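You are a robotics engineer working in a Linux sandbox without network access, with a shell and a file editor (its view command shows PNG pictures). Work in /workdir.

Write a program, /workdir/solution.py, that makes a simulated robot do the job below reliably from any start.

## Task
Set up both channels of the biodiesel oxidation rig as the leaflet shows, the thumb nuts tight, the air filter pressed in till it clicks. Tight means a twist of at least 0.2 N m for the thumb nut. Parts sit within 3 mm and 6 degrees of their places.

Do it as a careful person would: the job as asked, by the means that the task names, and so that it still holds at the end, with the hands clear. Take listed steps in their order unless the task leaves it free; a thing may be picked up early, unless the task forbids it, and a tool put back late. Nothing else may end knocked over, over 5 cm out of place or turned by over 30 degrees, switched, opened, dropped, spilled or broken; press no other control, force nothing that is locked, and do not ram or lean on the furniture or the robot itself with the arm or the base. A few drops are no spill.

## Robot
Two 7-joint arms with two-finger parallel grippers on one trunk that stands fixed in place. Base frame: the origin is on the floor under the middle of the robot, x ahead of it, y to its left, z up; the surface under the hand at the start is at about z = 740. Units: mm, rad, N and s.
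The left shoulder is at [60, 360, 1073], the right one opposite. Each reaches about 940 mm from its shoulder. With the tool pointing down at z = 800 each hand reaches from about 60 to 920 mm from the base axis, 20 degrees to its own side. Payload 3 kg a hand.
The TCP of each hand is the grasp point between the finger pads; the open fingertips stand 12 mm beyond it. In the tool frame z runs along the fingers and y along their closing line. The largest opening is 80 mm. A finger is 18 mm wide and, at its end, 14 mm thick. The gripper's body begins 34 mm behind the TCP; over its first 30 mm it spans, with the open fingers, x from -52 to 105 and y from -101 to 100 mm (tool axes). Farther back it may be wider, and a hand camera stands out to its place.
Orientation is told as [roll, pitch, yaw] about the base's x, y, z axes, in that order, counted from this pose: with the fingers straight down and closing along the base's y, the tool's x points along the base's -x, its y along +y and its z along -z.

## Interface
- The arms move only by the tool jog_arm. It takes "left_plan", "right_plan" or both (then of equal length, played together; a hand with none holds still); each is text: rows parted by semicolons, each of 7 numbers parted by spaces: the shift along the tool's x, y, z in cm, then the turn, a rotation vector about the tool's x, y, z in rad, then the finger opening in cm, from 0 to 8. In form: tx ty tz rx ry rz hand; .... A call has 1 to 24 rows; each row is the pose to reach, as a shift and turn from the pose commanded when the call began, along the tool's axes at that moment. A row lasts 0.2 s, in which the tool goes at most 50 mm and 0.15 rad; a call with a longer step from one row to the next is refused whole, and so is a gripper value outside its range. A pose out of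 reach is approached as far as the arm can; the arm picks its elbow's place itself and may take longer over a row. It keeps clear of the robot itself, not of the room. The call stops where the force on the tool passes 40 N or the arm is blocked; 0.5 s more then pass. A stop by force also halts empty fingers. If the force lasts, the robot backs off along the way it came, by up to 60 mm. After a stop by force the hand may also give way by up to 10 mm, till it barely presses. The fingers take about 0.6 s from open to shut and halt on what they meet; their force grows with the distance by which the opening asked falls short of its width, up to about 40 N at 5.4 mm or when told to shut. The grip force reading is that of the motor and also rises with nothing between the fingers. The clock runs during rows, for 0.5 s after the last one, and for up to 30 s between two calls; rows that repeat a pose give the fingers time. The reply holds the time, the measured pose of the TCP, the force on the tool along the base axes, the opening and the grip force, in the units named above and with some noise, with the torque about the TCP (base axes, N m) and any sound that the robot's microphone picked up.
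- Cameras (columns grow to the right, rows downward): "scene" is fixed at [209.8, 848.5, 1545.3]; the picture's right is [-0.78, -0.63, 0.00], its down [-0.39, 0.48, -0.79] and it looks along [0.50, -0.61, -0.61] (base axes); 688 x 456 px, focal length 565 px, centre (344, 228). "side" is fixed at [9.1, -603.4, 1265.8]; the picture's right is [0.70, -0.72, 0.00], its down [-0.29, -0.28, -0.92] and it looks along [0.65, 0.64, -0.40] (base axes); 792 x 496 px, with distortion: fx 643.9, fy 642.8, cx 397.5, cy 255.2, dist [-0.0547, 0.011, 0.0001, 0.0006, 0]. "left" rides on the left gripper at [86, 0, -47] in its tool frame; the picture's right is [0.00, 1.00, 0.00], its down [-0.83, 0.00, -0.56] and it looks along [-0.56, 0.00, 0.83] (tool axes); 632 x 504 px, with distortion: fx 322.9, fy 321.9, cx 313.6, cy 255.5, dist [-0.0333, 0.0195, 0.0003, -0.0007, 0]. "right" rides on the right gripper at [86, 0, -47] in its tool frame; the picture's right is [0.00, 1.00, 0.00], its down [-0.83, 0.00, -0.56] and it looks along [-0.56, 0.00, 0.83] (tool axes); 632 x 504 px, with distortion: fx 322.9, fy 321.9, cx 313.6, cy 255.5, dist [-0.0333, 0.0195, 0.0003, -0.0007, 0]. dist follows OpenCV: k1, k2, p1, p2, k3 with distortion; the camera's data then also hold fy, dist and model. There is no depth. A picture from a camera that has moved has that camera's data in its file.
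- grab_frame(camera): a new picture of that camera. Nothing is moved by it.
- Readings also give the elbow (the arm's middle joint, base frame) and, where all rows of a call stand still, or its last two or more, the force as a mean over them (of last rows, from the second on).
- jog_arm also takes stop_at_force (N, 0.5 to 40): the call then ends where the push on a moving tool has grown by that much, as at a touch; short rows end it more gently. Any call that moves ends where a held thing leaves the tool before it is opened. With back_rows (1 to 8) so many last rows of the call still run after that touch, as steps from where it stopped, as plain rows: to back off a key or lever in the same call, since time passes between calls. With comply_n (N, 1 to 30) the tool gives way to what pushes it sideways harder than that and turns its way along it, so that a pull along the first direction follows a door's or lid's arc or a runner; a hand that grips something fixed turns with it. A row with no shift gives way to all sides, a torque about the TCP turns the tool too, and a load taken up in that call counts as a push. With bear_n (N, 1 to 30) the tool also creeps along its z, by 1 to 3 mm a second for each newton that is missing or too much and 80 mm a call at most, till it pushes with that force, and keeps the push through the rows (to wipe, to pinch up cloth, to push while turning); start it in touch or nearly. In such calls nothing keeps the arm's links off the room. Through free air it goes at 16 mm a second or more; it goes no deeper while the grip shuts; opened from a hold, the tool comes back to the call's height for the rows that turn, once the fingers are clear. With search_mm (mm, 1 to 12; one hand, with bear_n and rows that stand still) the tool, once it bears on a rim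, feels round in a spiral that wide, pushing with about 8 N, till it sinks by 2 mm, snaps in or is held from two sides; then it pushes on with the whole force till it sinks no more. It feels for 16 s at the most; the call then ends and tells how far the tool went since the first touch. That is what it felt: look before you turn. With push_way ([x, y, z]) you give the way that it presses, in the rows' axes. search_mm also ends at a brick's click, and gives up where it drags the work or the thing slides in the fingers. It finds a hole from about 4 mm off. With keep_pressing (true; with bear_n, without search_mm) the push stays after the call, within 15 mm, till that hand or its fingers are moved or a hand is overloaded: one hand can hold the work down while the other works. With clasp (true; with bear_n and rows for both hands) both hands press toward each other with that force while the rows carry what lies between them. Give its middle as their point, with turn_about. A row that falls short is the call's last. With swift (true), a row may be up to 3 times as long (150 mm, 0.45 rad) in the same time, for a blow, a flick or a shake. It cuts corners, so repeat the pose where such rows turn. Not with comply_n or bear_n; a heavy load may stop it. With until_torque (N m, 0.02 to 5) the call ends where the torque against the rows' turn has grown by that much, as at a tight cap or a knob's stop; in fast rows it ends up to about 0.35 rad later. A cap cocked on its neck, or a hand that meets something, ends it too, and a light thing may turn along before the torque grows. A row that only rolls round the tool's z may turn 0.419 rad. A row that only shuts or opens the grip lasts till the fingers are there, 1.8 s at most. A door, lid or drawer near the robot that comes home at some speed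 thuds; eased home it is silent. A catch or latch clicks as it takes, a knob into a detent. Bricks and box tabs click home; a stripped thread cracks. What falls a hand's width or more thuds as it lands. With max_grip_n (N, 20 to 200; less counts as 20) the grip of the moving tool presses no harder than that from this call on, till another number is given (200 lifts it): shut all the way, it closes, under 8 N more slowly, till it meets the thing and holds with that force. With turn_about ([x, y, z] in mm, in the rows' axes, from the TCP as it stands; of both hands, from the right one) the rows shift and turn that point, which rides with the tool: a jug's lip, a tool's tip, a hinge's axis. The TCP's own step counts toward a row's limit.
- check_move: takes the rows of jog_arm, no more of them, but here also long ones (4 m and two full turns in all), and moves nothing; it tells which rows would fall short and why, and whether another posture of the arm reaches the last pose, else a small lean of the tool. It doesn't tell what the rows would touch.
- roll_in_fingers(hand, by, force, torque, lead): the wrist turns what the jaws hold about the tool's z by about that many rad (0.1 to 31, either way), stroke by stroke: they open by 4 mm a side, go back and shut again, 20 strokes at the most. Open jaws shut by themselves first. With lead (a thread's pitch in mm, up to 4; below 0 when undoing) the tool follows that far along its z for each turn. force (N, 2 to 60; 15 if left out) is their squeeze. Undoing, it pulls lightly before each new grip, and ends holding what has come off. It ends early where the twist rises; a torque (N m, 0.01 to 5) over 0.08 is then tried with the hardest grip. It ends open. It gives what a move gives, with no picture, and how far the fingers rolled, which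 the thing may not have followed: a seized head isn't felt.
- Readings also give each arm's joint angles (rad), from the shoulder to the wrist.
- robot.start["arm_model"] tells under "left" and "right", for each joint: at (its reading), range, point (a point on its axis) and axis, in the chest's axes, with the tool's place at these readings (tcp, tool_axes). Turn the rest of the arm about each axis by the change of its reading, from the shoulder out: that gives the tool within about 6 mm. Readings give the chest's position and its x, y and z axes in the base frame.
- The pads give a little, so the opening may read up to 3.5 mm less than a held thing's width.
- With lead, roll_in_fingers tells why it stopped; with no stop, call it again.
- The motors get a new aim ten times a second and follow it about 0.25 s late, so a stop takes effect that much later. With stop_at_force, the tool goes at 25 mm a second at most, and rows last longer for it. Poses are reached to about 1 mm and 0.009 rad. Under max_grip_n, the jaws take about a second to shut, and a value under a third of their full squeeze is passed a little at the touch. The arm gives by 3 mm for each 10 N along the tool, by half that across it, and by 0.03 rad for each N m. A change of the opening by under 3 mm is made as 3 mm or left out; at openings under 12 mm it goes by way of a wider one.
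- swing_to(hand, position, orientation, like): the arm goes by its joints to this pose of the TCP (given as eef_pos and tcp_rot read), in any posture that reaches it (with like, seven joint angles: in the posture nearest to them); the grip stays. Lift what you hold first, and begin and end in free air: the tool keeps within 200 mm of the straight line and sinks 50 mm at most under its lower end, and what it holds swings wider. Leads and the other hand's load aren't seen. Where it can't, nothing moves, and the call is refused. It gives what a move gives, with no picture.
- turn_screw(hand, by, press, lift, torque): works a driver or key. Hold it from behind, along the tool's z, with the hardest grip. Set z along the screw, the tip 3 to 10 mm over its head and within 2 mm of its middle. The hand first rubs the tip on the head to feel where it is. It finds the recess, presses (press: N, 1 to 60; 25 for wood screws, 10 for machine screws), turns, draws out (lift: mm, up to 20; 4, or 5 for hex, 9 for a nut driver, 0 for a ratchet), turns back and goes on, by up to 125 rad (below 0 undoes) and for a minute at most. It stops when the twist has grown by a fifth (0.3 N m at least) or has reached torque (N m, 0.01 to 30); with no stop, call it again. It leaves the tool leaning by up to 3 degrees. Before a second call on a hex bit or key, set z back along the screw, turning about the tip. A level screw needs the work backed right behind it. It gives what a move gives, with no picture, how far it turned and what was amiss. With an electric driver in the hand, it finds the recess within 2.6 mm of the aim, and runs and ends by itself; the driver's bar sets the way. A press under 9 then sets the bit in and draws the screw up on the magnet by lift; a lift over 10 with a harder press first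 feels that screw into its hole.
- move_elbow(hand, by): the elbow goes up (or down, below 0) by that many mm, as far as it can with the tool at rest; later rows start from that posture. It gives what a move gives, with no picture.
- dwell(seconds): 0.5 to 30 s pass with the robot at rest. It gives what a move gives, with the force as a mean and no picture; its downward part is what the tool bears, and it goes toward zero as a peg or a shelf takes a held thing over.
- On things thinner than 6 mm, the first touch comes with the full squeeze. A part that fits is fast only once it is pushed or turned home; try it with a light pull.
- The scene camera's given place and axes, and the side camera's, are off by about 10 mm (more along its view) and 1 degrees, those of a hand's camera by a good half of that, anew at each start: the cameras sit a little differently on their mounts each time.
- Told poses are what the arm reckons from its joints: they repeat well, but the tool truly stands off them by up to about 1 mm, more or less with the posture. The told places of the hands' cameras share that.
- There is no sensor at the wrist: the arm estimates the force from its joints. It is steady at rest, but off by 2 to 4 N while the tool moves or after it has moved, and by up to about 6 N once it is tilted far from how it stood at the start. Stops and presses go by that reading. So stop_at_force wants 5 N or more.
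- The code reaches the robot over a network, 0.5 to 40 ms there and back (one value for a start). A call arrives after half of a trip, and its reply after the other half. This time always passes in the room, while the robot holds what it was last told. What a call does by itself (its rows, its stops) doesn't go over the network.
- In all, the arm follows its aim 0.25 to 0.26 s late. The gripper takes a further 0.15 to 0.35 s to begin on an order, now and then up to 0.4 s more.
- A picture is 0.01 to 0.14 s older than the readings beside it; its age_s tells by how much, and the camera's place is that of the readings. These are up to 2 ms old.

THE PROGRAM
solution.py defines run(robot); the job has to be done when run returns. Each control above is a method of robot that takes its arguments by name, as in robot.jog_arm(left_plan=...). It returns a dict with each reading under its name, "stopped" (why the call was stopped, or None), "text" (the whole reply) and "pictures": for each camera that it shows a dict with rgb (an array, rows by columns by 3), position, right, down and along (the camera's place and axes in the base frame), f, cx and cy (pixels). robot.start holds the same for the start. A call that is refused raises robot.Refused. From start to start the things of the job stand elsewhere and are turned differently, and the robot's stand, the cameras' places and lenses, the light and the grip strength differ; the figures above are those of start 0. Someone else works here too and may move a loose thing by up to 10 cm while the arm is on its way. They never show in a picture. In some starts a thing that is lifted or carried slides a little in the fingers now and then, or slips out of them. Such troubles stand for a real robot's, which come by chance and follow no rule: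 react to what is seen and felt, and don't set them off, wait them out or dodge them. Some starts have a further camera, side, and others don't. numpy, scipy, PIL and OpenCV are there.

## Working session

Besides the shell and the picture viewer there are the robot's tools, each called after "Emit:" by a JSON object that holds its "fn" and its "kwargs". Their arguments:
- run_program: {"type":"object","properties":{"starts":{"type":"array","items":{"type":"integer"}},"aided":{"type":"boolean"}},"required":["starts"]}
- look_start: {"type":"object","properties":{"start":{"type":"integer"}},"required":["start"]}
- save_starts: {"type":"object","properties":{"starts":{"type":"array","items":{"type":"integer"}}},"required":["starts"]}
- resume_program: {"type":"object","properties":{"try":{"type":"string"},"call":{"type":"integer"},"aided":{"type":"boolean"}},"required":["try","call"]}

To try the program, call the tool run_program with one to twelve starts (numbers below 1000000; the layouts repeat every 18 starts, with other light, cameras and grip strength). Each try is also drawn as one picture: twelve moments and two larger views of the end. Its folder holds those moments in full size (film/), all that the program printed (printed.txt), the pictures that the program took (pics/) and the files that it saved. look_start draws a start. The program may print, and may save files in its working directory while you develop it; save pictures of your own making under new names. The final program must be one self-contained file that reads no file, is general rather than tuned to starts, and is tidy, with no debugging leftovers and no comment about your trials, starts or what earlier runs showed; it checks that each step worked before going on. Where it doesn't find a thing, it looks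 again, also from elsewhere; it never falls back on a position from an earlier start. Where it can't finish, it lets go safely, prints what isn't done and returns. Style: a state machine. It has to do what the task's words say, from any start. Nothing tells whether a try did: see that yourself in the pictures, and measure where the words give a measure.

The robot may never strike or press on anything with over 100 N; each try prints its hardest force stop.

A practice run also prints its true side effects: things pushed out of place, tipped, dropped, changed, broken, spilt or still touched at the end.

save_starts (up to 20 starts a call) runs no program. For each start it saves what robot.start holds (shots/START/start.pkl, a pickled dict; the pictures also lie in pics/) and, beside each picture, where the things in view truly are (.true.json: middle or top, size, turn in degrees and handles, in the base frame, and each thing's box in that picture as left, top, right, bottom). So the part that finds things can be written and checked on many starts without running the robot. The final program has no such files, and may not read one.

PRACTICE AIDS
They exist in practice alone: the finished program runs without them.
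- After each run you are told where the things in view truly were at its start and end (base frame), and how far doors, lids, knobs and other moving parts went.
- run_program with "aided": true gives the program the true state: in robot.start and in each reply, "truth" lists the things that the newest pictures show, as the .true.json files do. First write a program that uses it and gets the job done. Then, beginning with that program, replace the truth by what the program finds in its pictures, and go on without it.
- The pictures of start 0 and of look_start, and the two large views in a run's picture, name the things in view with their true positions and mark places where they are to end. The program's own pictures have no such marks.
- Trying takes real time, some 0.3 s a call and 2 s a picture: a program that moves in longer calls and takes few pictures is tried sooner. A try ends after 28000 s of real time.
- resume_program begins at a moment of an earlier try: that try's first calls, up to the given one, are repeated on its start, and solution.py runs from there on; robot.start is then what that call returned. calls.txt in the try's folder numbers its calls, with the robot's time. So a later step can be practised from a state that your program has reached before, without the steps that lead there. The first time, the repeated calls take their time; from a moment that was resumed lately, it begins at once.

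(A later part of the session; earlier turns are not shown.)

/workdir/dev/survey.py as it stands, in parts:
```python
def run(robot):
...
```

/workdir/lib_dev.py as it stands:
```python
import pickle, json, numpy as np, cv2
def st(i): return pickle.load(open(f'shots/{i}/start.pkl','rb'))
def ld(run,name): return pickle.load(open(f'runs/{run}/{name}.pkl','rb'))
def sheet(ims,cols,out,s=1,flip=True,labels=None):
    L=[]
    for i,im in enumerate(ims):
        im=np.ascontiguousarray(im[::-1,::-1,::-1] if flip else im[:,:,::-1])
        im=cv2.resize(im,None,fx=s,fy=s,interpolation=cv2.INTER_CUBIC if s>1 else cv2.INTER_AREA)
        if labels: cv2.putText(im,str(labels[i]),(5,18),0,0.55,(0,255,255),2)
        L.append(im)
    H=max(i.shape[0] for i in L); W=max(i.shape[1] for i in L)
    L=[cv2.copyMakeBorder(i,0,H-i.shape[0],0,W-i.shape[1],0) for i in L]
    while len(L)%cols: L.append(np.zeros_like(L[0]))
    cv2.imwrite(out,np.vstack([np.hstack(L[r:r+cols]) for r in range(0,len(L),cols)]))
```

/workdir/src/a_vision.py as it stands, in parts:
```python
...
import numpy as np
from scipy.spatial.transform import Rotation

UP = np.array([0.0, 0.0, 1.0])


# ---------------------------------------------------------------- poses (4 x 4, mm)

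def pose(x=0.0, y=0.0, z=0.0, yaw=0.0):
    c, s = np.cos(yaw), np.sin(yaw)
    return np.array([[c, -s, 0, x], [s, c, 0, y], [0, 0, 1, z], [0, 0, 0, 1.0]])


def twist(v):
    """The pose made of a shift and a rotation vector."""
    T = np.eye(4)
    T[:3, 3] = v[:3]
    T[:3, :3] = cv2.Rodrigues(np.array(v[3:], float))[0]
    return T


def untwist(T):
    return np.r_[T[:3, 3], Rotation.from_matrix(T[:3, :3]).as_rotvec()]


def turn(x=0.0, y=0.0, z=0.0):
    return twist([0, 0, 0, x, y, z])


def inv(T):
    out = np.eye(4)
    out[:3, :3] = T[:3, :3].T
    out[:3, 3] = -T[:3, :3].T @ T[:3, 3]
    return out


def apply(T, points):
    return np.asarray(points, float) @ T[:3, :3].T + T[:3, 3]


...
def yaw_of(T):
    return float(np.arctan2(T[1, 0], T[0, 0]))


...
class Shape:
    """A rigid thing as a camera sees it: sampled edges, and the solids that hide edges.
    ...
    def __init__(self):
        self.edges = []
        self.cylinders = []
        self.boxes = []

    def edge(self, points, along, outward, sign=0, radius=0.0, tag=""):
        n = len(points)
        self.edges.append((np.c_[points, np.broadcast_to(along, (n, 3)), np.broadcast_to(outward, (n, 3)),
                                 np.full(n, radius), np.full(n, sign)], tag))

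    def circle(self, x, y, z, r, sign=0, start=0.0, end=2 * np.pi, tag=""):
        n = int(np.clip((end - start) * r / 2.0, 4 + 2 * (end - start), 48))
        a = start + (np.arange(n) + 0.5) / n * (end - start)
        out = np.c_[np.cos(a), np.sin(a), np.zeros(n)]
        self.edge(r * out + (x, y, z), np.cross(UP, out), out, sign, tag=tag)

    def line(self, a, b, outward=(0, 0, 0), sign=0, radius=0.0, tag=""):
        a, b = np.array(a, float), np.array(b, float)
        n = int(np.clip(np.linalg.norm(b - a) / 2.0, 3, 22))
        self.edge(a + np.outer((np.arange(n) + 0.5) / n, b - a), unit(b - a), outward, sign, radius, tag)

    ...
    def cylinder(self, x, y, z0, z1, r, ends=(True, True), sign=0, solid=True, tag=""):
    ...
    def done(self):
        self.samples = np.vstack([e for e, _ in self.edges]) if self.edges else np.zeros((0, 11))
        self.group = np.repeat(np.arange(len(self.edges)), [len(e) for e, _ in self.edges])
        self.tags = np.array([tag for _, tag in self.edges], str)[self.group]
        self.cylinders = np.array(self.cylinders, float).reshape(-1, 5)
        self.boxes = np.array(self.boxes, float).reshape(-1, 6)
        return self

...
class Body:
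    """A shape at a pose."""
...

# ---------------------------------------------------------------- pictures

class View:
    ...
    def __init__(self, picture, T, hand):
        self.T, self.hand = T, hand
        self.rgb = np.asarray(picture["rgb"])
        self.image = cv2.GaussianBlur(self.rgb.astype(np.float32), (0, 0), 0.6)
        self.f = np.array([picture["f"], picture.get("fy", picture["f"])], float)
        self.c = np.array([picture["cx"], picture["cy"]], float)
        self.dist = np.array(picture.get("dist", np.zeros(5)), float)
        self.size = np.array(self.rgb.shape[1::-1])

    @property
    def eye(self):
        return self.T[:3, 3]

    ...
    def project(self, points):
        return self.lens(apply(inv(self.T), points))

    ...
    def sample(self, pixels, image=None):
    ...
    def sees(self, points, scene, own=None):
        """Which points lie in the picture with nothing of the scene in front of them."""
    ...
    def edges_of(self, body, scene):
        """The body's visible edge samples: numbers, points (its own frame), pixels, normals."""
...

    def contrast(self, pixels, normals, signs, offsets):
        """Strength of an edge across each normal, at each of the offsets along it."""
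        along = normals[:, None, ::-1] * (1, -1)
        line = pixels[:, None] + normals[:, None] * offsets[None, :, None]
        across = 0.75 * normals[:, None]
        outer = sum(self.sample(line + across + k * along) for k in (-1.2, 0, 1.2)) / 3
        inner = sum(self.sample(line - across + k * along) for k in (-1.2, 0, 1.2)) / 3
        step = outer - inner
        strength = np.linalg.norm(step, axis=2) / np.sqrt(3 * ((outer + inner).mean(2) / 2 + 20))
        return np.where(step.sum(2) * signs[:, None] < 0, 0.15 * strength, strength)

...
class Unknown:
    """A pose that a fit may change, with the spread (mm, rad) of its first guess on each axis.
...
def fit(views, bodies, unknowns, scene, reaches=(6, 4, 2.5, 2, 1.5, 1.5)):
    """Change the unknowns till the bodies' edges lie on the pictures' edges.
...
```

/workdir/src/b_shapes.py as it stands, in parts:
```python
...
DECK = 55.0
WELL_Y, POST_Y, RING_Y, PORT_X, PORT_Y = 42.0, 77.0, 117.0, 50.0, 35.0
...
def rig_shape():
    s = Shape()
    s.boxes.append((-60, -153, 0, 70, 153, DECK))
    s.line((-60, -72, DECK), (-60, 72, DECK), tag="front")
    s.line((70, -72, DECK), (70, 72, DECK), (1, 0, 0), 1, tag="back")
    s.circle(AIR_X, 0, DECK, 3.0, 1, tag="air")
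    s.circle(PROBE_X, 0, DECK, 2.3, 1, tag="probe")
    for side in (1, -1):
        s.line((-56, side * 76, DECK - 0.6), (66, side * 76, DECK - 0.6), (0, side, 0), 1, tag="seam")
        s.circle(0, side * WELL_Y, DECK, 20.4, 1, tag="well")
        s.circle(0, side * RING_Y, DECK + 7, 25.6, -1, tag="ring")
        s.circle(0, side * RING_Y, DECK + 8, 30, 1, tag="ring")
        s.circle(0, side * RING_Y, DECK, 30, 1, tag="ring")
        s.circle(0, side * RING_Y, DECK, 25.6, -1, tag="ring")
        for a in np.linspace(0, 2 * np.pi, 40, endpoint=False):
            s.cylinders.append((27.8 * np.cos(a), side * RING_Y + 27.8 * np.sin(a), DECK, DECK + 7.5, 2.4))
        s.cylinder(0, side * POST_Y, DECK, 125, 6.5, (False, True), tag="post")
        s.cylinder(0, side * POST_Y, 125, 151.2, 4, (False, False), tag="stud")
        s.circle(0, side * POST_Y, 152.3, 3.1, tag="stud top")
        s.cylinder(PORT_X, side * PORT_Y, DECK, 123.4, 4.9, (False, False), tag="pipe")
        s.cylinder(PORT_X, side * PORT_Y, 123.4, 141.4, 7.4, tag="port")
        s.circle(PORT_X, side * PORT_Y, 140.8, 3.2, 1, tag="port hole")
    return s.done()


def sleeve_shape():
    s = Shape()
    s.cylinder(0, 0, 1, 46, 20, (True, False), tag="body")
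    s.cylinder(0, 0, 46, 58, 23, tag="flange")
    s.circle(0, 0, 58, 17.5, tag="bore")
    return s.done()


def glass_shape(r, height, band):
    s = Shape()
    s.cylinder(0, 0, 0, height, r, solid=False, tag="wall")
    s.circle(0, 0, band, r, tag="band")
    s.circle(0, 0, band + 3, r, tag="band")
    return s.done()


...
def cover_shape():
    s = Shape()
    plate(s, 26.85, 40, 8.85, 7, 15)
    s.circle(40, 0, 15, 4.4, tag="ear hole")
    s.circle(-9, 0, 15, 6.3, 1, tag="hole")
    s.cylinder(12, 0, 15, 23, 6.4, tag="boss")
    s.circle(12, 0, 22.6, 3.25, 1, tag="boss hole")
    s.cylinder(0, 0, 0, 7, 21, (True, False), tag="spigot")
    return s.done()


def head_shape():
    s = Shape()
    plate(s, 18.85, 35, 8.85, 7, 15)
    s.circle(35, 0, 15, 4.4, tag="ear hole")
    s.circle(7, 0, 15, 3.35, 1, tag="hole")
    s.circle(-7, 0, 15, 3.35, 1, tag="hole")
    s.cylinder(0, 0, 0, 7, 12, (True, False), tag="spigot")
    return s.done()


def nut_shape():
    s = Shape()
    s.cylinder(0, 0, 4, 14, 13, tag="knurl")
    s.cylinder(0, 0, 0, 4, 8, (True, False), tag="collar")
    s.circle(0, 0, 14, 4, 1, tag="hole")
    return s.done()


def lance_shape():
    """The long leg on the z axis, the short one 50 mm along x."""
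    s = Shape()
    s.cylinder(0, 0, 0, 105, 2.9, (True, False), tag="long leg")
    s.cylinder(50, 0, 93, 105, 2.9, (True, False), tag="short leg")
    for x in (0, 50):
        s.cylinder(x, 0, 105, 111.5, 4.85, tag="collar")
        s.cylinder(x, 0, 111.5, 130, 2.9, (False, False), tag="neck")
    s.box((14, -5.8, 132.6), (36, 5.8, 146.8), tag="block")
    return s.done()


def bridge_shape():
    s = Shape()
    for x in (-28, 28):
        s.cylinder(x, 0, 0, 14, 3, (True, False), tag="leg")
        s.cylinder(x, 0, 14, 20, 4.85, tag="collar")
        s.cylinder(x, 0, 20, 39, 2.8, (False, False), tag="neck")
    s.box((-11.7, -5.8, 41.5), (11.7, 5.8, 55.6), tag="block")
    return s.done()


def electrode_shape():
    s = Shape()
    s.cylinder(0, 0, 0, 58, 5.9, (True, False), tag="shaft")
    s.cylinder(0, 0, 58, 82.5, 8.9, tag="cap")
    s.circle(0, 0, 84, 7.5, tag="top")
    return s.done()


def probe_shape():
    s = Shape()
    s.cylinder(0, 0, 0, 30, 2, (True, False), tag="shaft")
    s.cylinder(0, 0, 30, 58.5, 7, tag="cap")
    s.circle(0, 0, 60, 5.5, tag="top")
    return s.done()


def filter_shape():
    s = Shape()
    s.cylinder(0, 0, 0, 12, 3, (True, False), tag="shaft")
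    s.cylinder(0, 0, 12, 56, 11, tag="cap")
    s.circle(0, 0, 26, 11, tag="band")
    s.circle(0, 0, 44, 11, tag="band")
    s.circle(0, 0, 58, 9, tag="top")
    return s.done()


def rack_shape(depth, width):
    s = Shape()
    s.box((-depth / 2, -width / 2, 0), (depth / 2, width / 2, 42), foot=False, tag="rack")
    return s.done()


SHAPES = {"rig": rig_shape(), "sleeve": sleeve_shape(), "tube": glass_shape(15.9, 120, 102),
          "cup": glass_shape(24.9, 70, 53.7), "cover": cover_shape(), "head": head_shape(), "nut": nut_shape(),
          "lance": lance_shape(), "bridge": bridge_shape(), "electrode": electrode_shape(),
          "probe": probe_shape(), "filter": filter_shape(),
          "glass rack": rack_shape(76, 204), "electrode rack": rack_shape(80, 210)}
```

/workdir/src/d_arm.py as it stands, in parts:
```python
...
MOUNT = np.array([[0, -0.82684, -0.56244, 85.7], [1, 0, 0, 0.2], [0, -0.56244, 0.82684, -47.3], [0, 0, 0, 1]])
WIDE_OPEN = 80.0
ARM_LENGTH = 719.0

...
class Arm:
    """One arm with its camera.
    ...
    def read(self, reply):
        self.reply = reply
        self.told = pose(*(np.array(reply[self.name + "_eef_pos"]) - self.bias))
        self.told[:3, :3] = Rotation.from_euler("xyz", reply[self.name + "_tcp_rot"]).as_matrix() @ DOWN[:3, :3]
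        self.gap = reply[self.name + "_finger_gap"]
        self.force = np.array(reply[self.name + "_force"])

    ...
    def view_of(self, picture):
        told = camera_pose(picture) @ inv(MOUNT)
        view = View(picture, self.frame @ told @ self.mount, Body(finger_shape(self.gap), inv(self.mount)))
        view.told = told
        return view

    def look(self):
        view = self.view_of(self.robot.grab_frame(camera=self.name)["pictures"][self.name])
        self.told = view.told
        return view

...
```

```bash
cd /workdir
python3 - <<'E'
s=open('/workdir/src/a_vision.py').read()
s=s.replace('''        self.boxes = []

    def edge(''','''        self.boxes = []
        self.colour, self.spots = None, np.zeros((0, 3))

    def paint(self, colour, spots):
        """Name the shape's colour, and points at which it shows from all sides."""
        self.colour, self.spots = colour, np.array(spots, float)

    def add(self, other, T):
        """Take in another shape, set upright at a multiple of a quarter turn."""
        s = other.samples
        self.edges.append((np.c_[apply(T, s[:, :3]), s[:, 3:6] @ T[:3, :3].T, s[:, 6:9] @ T[:3, :3].T, s[:, 9:]], ""))
        for x, y, z0, z1, r in other.cylinders:
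            self.cylinders.append((*apply(T, (x, y, z0)), z1 + T[2, 3], r))
        for box in other.boxes:
            self.boxes.append(np.sort(apply(T, box.reshape(2, 3)), axis=0).ravel())

    def edge(''')
s=s.replace('''        self.size = np.array(self.rgb.shape[1::-1])
''','''        self.size = np.array(self.rgb.shape[1::-1])
        self.fields, self.masks = {}, {}
''')
s=s.replace('''    def contrast(self, pixels''','''    def field(self, scale):
        """Edges of about that many pixels' width, as strength times (cos, sin) of twice their direction."""
        if scale not in self.fields:
            image = cv2.GaussianBlur(self.image, (0, 0), 0.75 * scale)
            gx, gy = (cv2.Sobel(image, cv2.CV_32F, *d) * scale / 5 for d in ((1, 0), (0, 1)))
            light = 3 * (image.mean(2) + 20)
            doubled = np.dstack([(gx * gx - gy * gy).sum(2), 2 * (gx * gy).sum(2)]) / light[..., None]
            strength = np.linalg.norm(doubled, axis=2, keepdims=True)
            self.fields[scale] = doubled / (strength + 0.12)
        return self.fields[scale]

    def mask(self, colour):
        """Where the picture has this colour, once the grey of the room is made neutral."""
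        if not self.masks:
            image = cv2.GaussianBlur(self.image, (0, 0), 0.9)
            pixels, cast = image[::4, ::4].reshape(-1, 3), np.ones(3)
            for tolerance in (0.3, 0.1, 0.06):
                q = pixels / cast
                grey = pixels[(np.ptp(q, axis=1) < tolerance * q.max(1)) & (q.max(1) > 50) & (q.max(1) < 235)]
                if len(grey):
                    cast = np.median(grey / grey.mean(1, keepdims=True), axis=0)
            hue, sat, value = cv2.split(cv2.cvtColor((image / cast).astype(np.float32), cv2.COLOR_RGB2HSV))
            for name, (middle, width, least, most) in COLOURS.items():
                near = np.abs((hue - middle + 180) % 360 - 180) < width
                self.masks[name] = near & (sat > least) & (sat < most) & (value > 25)
            around = cv2.resize(cv2.medianBlur(value[::4, ::4].clip(0, 255).astype(np.uint8), 51), tuple(self.size))
            self.masks["black"] = (value < 0.78 * around) & (sat < 0.3)
        return self.masks[colour].astype(np.float32)

    def contrast(self, pixels''')
s=s.replace('''UP = np.array([0.0, 0.0, 1.0])
''','''UP = np.array([0.0, 0.0, 1.0])

# Hue (degrees), its tolerance, and the least and most saturation.
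COLOURS = {"red": (0, 12, 0.25, 1.01), "orange": (21, 9, 0.35, 1.01), "yellow": (40, 10, 0.35, 1.01),
           "green": (139, 14, 0.24, 1.01), "glass": (162, 24, 0.045, 0.3), "sky": (202, 10, 0.2, 1.01),
           "blue": (221, 10, 0.33, 1.01)}
''')
open('/workdir/src/a_vision.py','w').write(s)

s=open('/workdir/src/b_shapes.py').read()
s=s.replace('''        s.circle(PORT_X, side * PORT_Y, 140.8, 3.2, 1, tag="port hole")
''','''        s.circle(PORT_X, side * PORT_Y, 140.8, 3.2, 1, tag="port hole")
    s.paint("black", [(x, y, DECK) for x in (-10, 10) for y in (-WELL_Y, WELL_Y)])
''')
s=s.replace('''    s.circle(0, 0, band + 3, r, tag="band")
''','''    s.circle(0, 0, band + 3, r, tag="band")
    s.paint("glass", [(0, 0, z) for z in np.linspace(0.4, 0.9, 8) * height])
''')
s=s.replace('''    s.cylinder(0, 0, 0, 7, 21, (True, False), tag="spigot")
''','''    s.cylinder(0, 0, 0, 7, 21, (True, False), tag="spigot")
    s.paint("blue", [(x, y, 15) for x, y in ((-21, 0), (-8, 17), (-8, -17), (10, 16), (10, -16), (28, 6), (28, -6))])
''')
s=s.replace('''    s.cylinder(0, 0, 0, 7, 12, (True, False), tag="spigot")
''','''    s.cylinder(0, 0, 0, 7, 12, (True, False), tag="spigot")
    s.paint("red", [(x, y, 15) for x, y in ((-14, 0), (0, 12), (0, -12), (14, 8), (14, -8), (24, 0))])
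''')
s=s.replace('''    s.circle(0, 0, 14, 4, 1, tag="hole")
''','''    s.circle(0, 0, 14, 4, 1, tag="hole")
    s.paint("black", [(x, y, 11) for x, y in ((7, 0), (-7, 0), (0, 7), (0, -7))])
''')
s=s.replace('''(36, 5.8, 146.8), tag="block")
''','''(36, 5.8, 146.8), tag="block")
    s.paint("green", [(x, 0, 140) for x in (19, 25, 31)] + [(0, 0, 108), (50, 0, 108)])
''')
s=s.replace('''(11.7, 5.8, 55.6), tag="block")
''','''(11.7, 5.8, 55.6), tag="block")
    s.paint("yellow", [(x, 0, 48.5) for x in (-7, 0, 7)] + [(-28, 0, 17), (28, 0, 17)])
''')
s=s.replace('''    s.circle(0, 0, 84, 7.5, tag="top")
''','''    s.circle(0, 0, 84, 7.5, tag="top")
    s.paint("black", [(0, 0, z) for z in (42, 50, 58, 66)])
''')
s=s.replace('''    s.circle(0, 0, 60, 5.5, tag="top")
''','''    s.circle(0, 0, 60, 5.5, tag="top")
    s.paint("orange", [(0, 0, z) for z in (36, 45, 54)])
''')
s=s.replace('''    s.circle(0, 0, 58, 9, tag="top")
''','''    s.circle(0, 0, 58, 9, tag="top")
    s.paint("sky", [(0, 0, z) for z in (16, 22, 28, 34)])
''')
s=s[:s.index('SHAPES = {')]+'''SHAPES = {"rig": rig_shape(), "sleeve": sleeve_shape(), "tube": glass_shape(15.9, 120, 102),
          "cup": glass_shape(24.9, 70, 53.7), "cover": cover_shape(), "head": head_shape(), "nut": nut_shape(),
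          "lance": lance_shape(), "bridge": bridge_shape(), "electrode": electrode_shape(),
          "probe": probe_shape(), "filter": filter_shape(),
          "glass rack": rack_shape(76, 204), "electrode rack": rack_shape(80, 210)}

# What each rack holds, and where in its own frame.
SLOTS = {"glass rack": [("lance", pose(-21.5, -83.5, 5)), ("lance", pose(-21.5, -41.5, 5)),
                        ("tube", pose(-1, 5.5, 6)), ("tube", pose(-1, 65.5, 6))],
         "electrode rack": [("bridge", pose(30, 55, 28, np.pi / 2)), ("bridge", pose(30, -45, 28, np.pi / 2)),
                            ("electrode", pose(-20, 85, 6)), ("electrode", pose(-20, 35, 6)),
                            ("probe", pose(-20, -20, 12)), ("filter", pose(-20, -75, 30))]}


def full_rack(name):
    """A rack with all that it holds, in the colour of its first two parts."""
    s = Shape()
    s.add(SHAPES[name], np.eye(4))
    for kind, slot in SLOTS[name]:
        s.add(SHAPES[kind], slot)
    first = [(SHAPES[kind], slot) for kind, slot in SLOTS[name][:2]]
    s.paint(first[0][0].colour, np.vstack([apply(slot, shape.spots) for shape, slot in first]))
    return s.done()
'''
open('/workdir/src/b_shapes.py','w').write(s)
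E
cat > src/c_finding.py <<'E'


# ---------------------------------------------------------------- searching pictures for a shape

def grid(half, step, heights=(0.0,)):
    line = np.arange(-np.ceil(half / step), np.ceil(half / step) + 1) * step
    return np.stack(np.meshgrid(line, line, heights), -1).reshape(-1, 3)


def shifted_pixels(view, points, shifts):
    """Where the points show for each of the small shifts."""
    pixels = view.project(points)
    slopes = np.stack([view.project(points + d) - view.project(points - d) for d in 5 * np.eye(3)]) / 10
    return (pixels.ravel() + shifts @ slopes.reshape(3, -1)).reshape(len(shifts), -1, 2)


def colour_match(views, body, scene, shifts=np.zeros((1, 3))):
    """For each shift of the body, the share of its spots that have its colour."""
    if body.shape.colour is None:
        return np.ones(len(shifts))
    total, count = np.zeros(len(shifts)), 0
    for view in views:
        spots = apply(body.T, body.shape.spots)
        spots = spots[view.sees(spots, [b for b in scene if b is not body])]
        if len(spots):
            total += view.sample(shifted_pixels(view, spots, shifts), view.mask(body.shape.colour)).sum(1)
            count += len(spots)
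    return total / max(count, 1)


def edge_match(views, body, scene, shifts, step):
    """For each shift of the body, how well its edges lie along the pictures' edges."""
    total, count = np.zeros(len(shifts)), 0
    for view in views:
        _, points, _, normals = view.edges_of(body, scene)
        if len(points) < 10:
            continue
        some = np.linspace(0, len(points) - 1, min(len(points), 90)).astype(int)
        points, (nx, ny) = apply(body.T, points[some]), normals[some].T
        scale = 0.5 * step * view.f[0] / np.linalg.norm(points.mean(0) - view.eye)
        field = view.field(float(np.clip(2 ** np.round(np.log2(scale)), 1, 4)))
        found = view.sample(shifted_pixels(view, points, shifts), field)
        total += found.reshape(len(shifts), -1) @ np.c_[nx * nx - ny * ny, 2 * nx * ny].ravel()
        count += len(points)
    return total / max(count, 50)


def guesses(views, shape, scene, poses, shifts, step):
    """For each of the poses its best shift, as (score, pose), the best first."""
    found = []
    for T in poses:
        body = Body(shape, T)
        colour = colour_match(views, body, scene, shifts)
        keep = colour > 0.3
        if keep.any():
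            score = edge_match(views, body, scene, shifts[keep], step) * np.minimum(0.4 + colour[keep], 1)
            found.append((score.max(), pose(*shifts[keep][score.argmax()]) @ T))
    return sorted(found, key=lambda guess: -guess[0])


def seek(views, shape, scene, poses, half, step, spread, count=1, heights=(0.0,)):
    """Up to count bodies of this shape, each within half of one of the poses, with their fits' shares."""
    tried, found = [], []
    for score, T in guesses(views, shape, scene, poses, grid(half, step, heights), step):
        if len(tried) >= 2 * count + 1 or score < 0.1:
            break
        if any(np.linalg.norm((T - other)[:3, 3]) < 8 and np.linalg.norm((T - other)[:3, :3]) < 0.6 for other in tried):
            continue
        tried.append(T)
        body = Body(shape, T)
        (share,), (seen,) = fit(views, [body], [Unknown([body], spread)], scene, (2.5 * step, 1.5 * step, 3, 2, 1.5))
        if seen > 25 and colour_match(views, body, scene)[0] > 0.3:
            found.append((share, body))
    best = []
    for share, body in sorted(found, key=lambda pair: -pair[0]):
        if all(np.linalg.norm((body.T - other.T)[:2, 3]) > 24 for _, other in best):
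            best.append((share, body))
    return best[:count]
E
cat > off.py <<'E'
# offline helpers
import pickle, json, time, sys, re, numpy as np, cv2, glob
from lib_dev import sheet, st
for f in sorted(glob.glob('src/[a-z]_*.py')): exec(compile(open(f).read(),f,'exec'))
np.set_printoptions(precision=2,suppress=True,linewidth=200)
def replies(run):
    out=[]; f=open(f'runs/{run}/replies.pkl','rb')
    while True:
        try: n,kw,o=pickle.load(f)
        except EOFError: break
        for p in o['pictures'].values(): p['rgb']=cv2.imdecode(p['rgb'],1)
        out.append((n,kw,o))
    return out
class Fake:
    def __init__(s,start): s.start=start
def draw(v,bodies,scene,s=2,crop=None):
    im=cv2.resize(v.rgb,None,fx=s,fy=s,interpolation=cv2.INTER_CUBIC); U=[np.zeros((0,2))]
    for b in bodies:
        i,_,px,_=v.edges_of(b,scene); U.append(px)
        for u in px: cv2.circle(im,tuple(int(x) for x in (u+.5)*s*16-8),14 if s<3 else 20,(255,0,255),-1,cv2.LINE_AA,4)
    U=np.vstack(U)
    if crop and len(U):
        lo=np.maximum((U.min(0)-crop)*s,0).astype(int); hi=((U.max(0)+crop)*s).astype(int); im=im[lo[1]:hi[1],lo[0]:hi[0]]
    return im
E
cat > o1.py <<'E'
from off import *
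for i in range(18):
    d=st(i); row=[]
    for n in ('left','right'):
        arm=Arm(Fake(d),n); v=arm.view_of(d['pictures'][n]); t=time.time()
        poses=[pose(x,y,740,a) for x in range(560,900,100) for y in range(-300,301,100) for a in np.arange(-.48,.5,.06)]
        g=guesses([v],SHAPES['rig'],[],poses,grid(52,6),6)
        t1=time.time()-t
        r_=seek([v],SHAPES['rig'],[],[T for _,T in g[:3]],6,3,[10,10,10,.03,.03,.05],heights=(-8,0,8))
        row.append('%s %.2f %.2f %s | %s t=%.1f'%(n,g[0][0],max([s for s,T in g if np.linalg.norm((T-g[0][1])[:3,3])>30]+[0]),untwist(g[0][1]),[(round(s,2),untwist(b.T)) for s,b in r_],t1))
    print(i,*row,sep='\n  ')
E
python3 o1.py
```

```text
0
  left 0.68 0.58 [712.  48. 740.   0.   0.   0.] | [(np.float64(0.87), array([717.57,  41.44, 733.83,  -0.01,   0.02,  -0.01]))] t=1.3
  right 0.68 0.57 [724.  52. 740.   0.   0.   0.] | [(np.float64(0.88), array([726.34,  58.59, 737.09,   0.01,   0.01,  -0.01]))] t=1.5
1
  left 0.73 0.55 [730.  54. 740.   0.   0.   0.] | [(np.float64(0.87), array([736.52,  49.67, 736.83,   0.  ,  -0.  ,   0.  ]))] t=1.4
  right 0.62 0.36 [712.  46. 740.   0.   0.   0.] | [(np.float64(0.85), array([723.17,  53.98, 732.92,  -0.01,   0.  ,   0.  ]))] t=1.4
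2
  left 0.67 0.31 [724.  42. 740.   0.   0.   0.] | [(np.float64(0.85), array([722.86,  38.98, 742.45,  -0.01,  -0.  ,   0.  ]))] t=1.4
  right 0.70 0.36 [724.  64. 740.   0.   0.   0.] | [(np.float64(0.88), array([719.68,  58.85, 750.07,  -0.  ,  -0.  ,   0.01]))] t=1.5
3
  left 0.72 0.46 [724.  46. 740.   0.   0.   0.] | [(np.float64(0.83), array([728.6 ,  46.11, 736.38,  -0.01,  -0.  ,  -0.01]))] t=1.3
  right 0.68 0.37 [730.  54. 740.   0.   0.   0.] | [(np.float64(0.88), array([726.2 ,  47.02, 745.2 ,   0.  ,   0.  ,   0.  ]))] t=1.4
4
  left 0.69 0.51 [718.  58. 740.   0.   0.   0.] | [(np.float64(0.88), array([722.16,  57.42, 735.84,   0.  ,   0.01,  -0.  ]))] t=1.4
  right 0.79 0.41 [724.  52. 740.   0.   0.   0.] | [(np.float64(0.85), array([719.95,  49.87, 745.04,  -0.  ,  -0.  ,   0.01]))] t=1.3
5
  left 0.65 0.42 [730.  42. 740.   0.   0.   0.] | [(np.float64(0.88), array([728.52,  40.59, 743.62,  -0.01,  -0.  ,  -0.  ]))] t=1.5
  right 0.68 0.44 [714.    52.   740.     0.     0.     0.06] | [(np.float64(0.86), array([721.82,  45.14, 747.21,  -0.  ,   0.01,   0.01]))] t=1.1
6
  left 0.66 0.36 [730.  46. 740.   0.   0.   0.] | [(np.float64(0.89), array([720.9 ,  50.13, 750.44,  -0.  ,  -0.  ,   0.  ]))] t=1.7
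  right 0.62 0.44 [730.  58. 740.   0.   0.   0.] | [(np.float64(0.87), array([728.07,  61.16, 743.76,   0.02,  -0.  ,  -0.01]))] t=1.3
7
  left 0.63 0.41 [706.  46. 740.   0.   0.   0.] | [(np.float64(0.8), array([711.57,  46.72, 734.09,   0.  ,   0.01,  -0.01]))] t=1.5
  right 0.67 0.35 [714.  46. 740.   0.   0.   0.] | [(np.float64(0.87), array([721.23,  44.75, 733.83,  -0.01,   0.01,  -0.  ]))] t=1.3
8
  left 0.63 0.30 [724.  54. 740.   0.   0.   0.] | [(np.float64(0.85), array([725.14,  49.69, 735.27,  -0.  ,   0.01,  -0.  ]))] t=1.2
  right 0.67 0.46 [724.    58.   740.     0.     0.     0.06] | [(np.float64(0.88), array([722.39,  55.89, 746.01,  -0.  ,   0.01,   0.01]))] t=1.1
9
  left 0.66 0.45 [736.  42. 740.   0.   0.   0.] | [(np.float64(0.84), array([723.28,  46.57, 753.84,  -0.01,   0.01,   0.01]))] t=1.5
  right 0.58 0.33 [712.    46.   740.     0.     0.    -0.06] | [(np.float64(0.83), array([723.16,  51.62, 732.08,  -0.  ,   0.  ,  -0.  ]))] t=1.3
10
  left 0.62 0.32 [714.    48.   740.     0.     0.    -0.06] | [(np.float64(0.93), array([724.83,  53.51, 736.54,   0.01,   0.  ,   0.  ]))] t=0.9
  right 0.75 0.30 [724.  46. 740.   0.   0.   0.] | [(np.float64(0.89), array([725.76,  48.95, 740.59,   0.  ,   0.  ,   0.  ]))] t=1.3
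11
  left 0.64 0.34 [724.    54.   740.     0.     0.    -0.06] | [(np.float64(0.9), array([724.82,  50.46, 737.65,   0.01,   0.01,  -0.  ]))] t=1.5
  right 0.64 0.28 [724.  52. 740.   0.   0.   0.] | [(np.float64(0.91), array([728.74,  53.82, 740.41,   0.01,  -0.01,  -0.  ]))] t=1.2
12
  left 0.60 0.36 [718.  58. 740.   0.   0.   0.] | [(np.float64(0.86), array([728.62,  50.51, 732.23,   0.01,   0.  ,   0.  ]))] t=1.1
  right 0.71 0.29 [718.  46. 740.   0.   0.   0.] | [(np.float64(0.87), array([720.1 ,  46.49, 742.12,   0.01,   0.01,  -0.  ]))] t=1.3
13
  left 0.60 0.33 [724.  54. 740.   0.   0.   0.] | [(np.float64(0.91), array([729.17,  50.51, 731.55,  -0.01,  -0.01,  -0.  ]))] t=1.1
  right 0.72 0.35 [730.  58. 740.   0.   0.   0.] | [(np.float64(0.84), array([722.18,  53.62, 749.1 ,  -0.01,  -0.01,   0.  ]))] t=1.4
14
  left 0.61 0.50 [718.  54. 740.   0.   0.   0.] | [(np.float64(0.91), array([725.67,  45.57, 735.26,   0.01,   0.01,  -0.  ]))] t=1.2
  right 0.46 0.37 [714.    30.   740.     0.     0.     0.12] | [] t=1.0
15
  left 0.62 0.44 [718.  52. 740.   0.   0.   0.] | [(np.float64(0.84), array([730.04,  47.81, 731.74,   0.  ,  -0.  ,  -0.  ]))] t=1.3
  right 0.59 0.32 [730.  58. 740.   0.   0.   0.] | [(np.float64(0.89), array([725.48,  55.42, 745.34,   0.  ,   0.  ,   0.01]))] t=1.4
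16
  left 0.70 0.30 [718.  54. 740.   0.   0.   0.] | [(np.float64(0.87), array([718.24,  49.95, 739.77,  -0.  ,   0.01,  -0.01]))] t=1.0
  right 0.64 0.38 [730.  52. 740.   0.   0.   0.] | [(np.float64(0.91), array([727.04,  51.26, 747.97,   0.  ,   0.  ,   0.01]))] t=1.1
17
  left 0.72 0.37 [724.  54. 740.   0.   0.   0.] | [(np.float64(0.87), array([726.85,  50.47, 736.65,  -0.01,  -0.01,  -0.01]))] t=1.2
  right 0.67 0.39 [724.  46. 740.   0.   0.   0.] | [(np.float64(0.89), array([728.6 ,  51.41, 740.37,   0.01,   0.  ,  -0.  ]))] t=1.3
```

```bash
cd /workdir && sed -i 's/^from scipy.spatial.transform import Rotation/from scipy.optimize import least_squares\nfrom scipy.spatial.transform import Rotation/' src/a_vision.py && cat >> src/d_arm.py <<'E'

    def calibrate(self, sightings):
        """Find the camera's true mount from views, each with the rig as that view alone places it.

        Returns the rig's told pose.
        """
        def misfit(v):
            rig, mount = pose(*v[6:]), MOUNT @ twist(v[:6])
            errors = [untwist(inv(view.told @ mount @ inv(view.T) @ seen.T) @ rig) / ([1] * 3 + [0.004] * 3)
                      for view, seen in sightings]
            return np.r_[np.ravel(errors), v[:3] / 10, v[3:6] / 0.01, v[8] - BENCH]

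        first = sightings[0][1].T
        v = least_squares(misfit, np.r_[np.zeros(6), first[:3, 3], yaw_of(first)], loss="soft_l1", x_scale="jac").x
        self.mount, rig = MOUNT @ twist(v[:6]), Body(SHAPES["rig"], pose(*v[6:]))
        views = [view for view, _ in sightings]
        for view in views:
            view.T, view.hand.T = view.told @ self.mount, inv(self.mount)
        mount = Unknown(views, [5] * 3 + [0.01] * 3)
        unknowns = [mount, Unknown([rig], (3, 3, 0.7, 0, 0, 0.02))] + [Unknown([view], ARM_PLAY) for view in views]
        fit(views, [rig], unknowns, [rig], (4, 2.5, 2, 1.5))
        self.mount = self.mount @ twist(mount.value)
        return rig.T
E
sed -i 's/^ARM_LENGTH = 719.0/ARM_LENGTH = 719.0\nARM_PLAY = (0.5, 0.5, 0.5, 0.0015, 0.0015, 0.0015)\nBENCH = 740.0/' src/d_arm.py
cat > o2.py <<'E'
from off import *
out={}
for i in (0,3,4,6,8,9):
    Rr=replies(f'007_start{i}'); d=st(i); arms={n:Arm(Fake(d),n) for n in ('left','right')}; V={'left':[],'right':[]}
    for n,kw,o in Rr:
        if n=='grab_frame': c=kw['camera']; V[c].append(o['pictures'][c])
    world=None; views=[]
    for n,arm in arms.items():
        t=time.time(); S=[]
        for p in V[n][:4]:
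            v=arm.view_of(p); r_=seek([v],SHAPES['rig'],[],[pose(728,55,740,.01)],27,3,[10,10,10,.03,.03,.03],heights=(-8,0,8))
            S.append((v,r_[0][1])); print('   %.2f'%r_[0][0],end='')
        rig=arm.calibrate(S)
        print('',i,n,'mount',untwist(inv(MOUNT)@arm.mount)*[1,1,1,1e3,1e3,1e3],'rig',untwist(rig)*[1,1,1,1e3,1e3,1e3],'t %.1f'%(time.time()-t))
        print('      per view',*[(apply(v.T@inv(v.told@arm.mount),rig[:3,3]+(0,0,100))-rig[:3,3]-(0,0,100)) for v,_ in S])
        if world is None: world=rig
        arm.frame=world@inv(rig)
        views+=[arm.view_of(p) for p in V[n]]
    out[i]=(world,{n:(a.mount,a.frame) for n,a in arms.items()})
pickle.dump(out,open('cal007.pkl','wb'))
E
python3 o2.py
```

```text
   0.87   0.85   0.89   0.86 0 left mount [  1.9    2.08  -2.97 -15.9    7.43   1.4 ] rig [725.02  47.74 740.03   0.     0.    -6.35] t 0.6
      per view [-0.04  0.17 -0.08] [ 0.03 -0.05  0.03] [-0.12 -0.13 -0.09] [0.08 0.06 0.1 ]
   0.91   0.91   0.92   0.86 0 right mount [-7.93 -2.06 -4.22 -9.59 -0.44 -9.73] rig [725.78  49.77 739.99   0.     0.     1.64] t 0.6
      per view [-0.03  0.03 -0.11] [ 0.02 -0.14  0.27] [-0.03  0.1  -0.1 ] [ 0.07 -0.05 -0.07]
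   0.85   0.82   0.86   0.85 3 left mount [ 2.07 -0.78 -4.35  4.59  0.54  3.32] rig [723.44  51.04 739.78   0.     0.    -7.32] t 0.6
      per view [-0.13  0.05 -0.11] [-0.12  0.01 -0.01] [0.14 0.09 0.13] [ 0.04 -0.05  0.02]
   0.89   0.87   0.90   0.84 3 right mount [ 3.49 -6.11  2.6  -3.92  0.42 -3.3 ] rig [724.51  49.36 740.08   0.     0.     3.65] t 0.6
      per view [-0.05 -0.07 -0.13] [0.12 0.2  0.16] [ 0.17 -0.31 -0.07] [-0.25  0.09  0.01]
   0.90   0.87   0.88   0.89 4 left mount [-5.07  1.02  0.51 -5.14 -8.23 -0.37] rig [724.13  49.52 740.15   0.     0.    -2.12] t 0.6
      per view [ 0.02  0.04 -0.07] [-0.09 -0.09  0.13] [-0.04  0.09 -0.23] [0.07 0.01 0.1 ]
   0.93   0.93   0.91   0.89 4 right mount [-1.2  -1.35 10.65 -3.52  5.84  6.48] rig [724.81  49.16 739.97   0.     0.     0.18] t 0.6
      per view [-0.07 -0.04 -0.11] [0.05 0.09 0.11] [ 0.11 -0.05 -0.06] [-0.06  0.06  0.1 ]
   0.89   0.88   0.91   0.89 6 left mount [-1.18 -0.09 12.82  3.71 -4.93  6.58] rig [724.7   47.26 739.72   0.     0.    -2.38] t 0.6
      per view [-0.11  0.13 -0.09] [ 0.15  0.22 -0.13] [ 0.   -0.47  0.03] [-0.07  0.25  0.24]
   0.89   0.90   0.90Traceback (most recent call last):
  File "/workdir/o2.py", line 12, in <module>
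    S.append((v,r_[0][1])); print('   %.2f'%r_[0][0],end='')
                ~~^^^
IndexError: list index out of range
```

```bash
cd /workdir && cat > o3.py <<'E'
from off import *
Rr=replies('007_start6'); d=st(6); arm=Arm(Fake(d),'right'); P=[o['pictures']['right'] for n,kw,o in Rr if n=='grab_frame' and kw['camera']=='right']
ims=[]
for p in P[:6]:
    v=arm.view_of(p); b=Body(SHAPES['rig'],pose(725,50,740)); print(colour_match([v],b,[]))
    ims.append(draw(v,[b],[b],1)); m=np.dstack([v.mask('black'),v.mask('glass'),v.mask('blue')])*255; ims.append(m.astype(np.uint8))
sheet(ims,4,'v/a.png',.7)
E
python3 o3.py
```

```text
[1.]
[1.]
[1.]
[0.67]
[0.]
[0.86]
```

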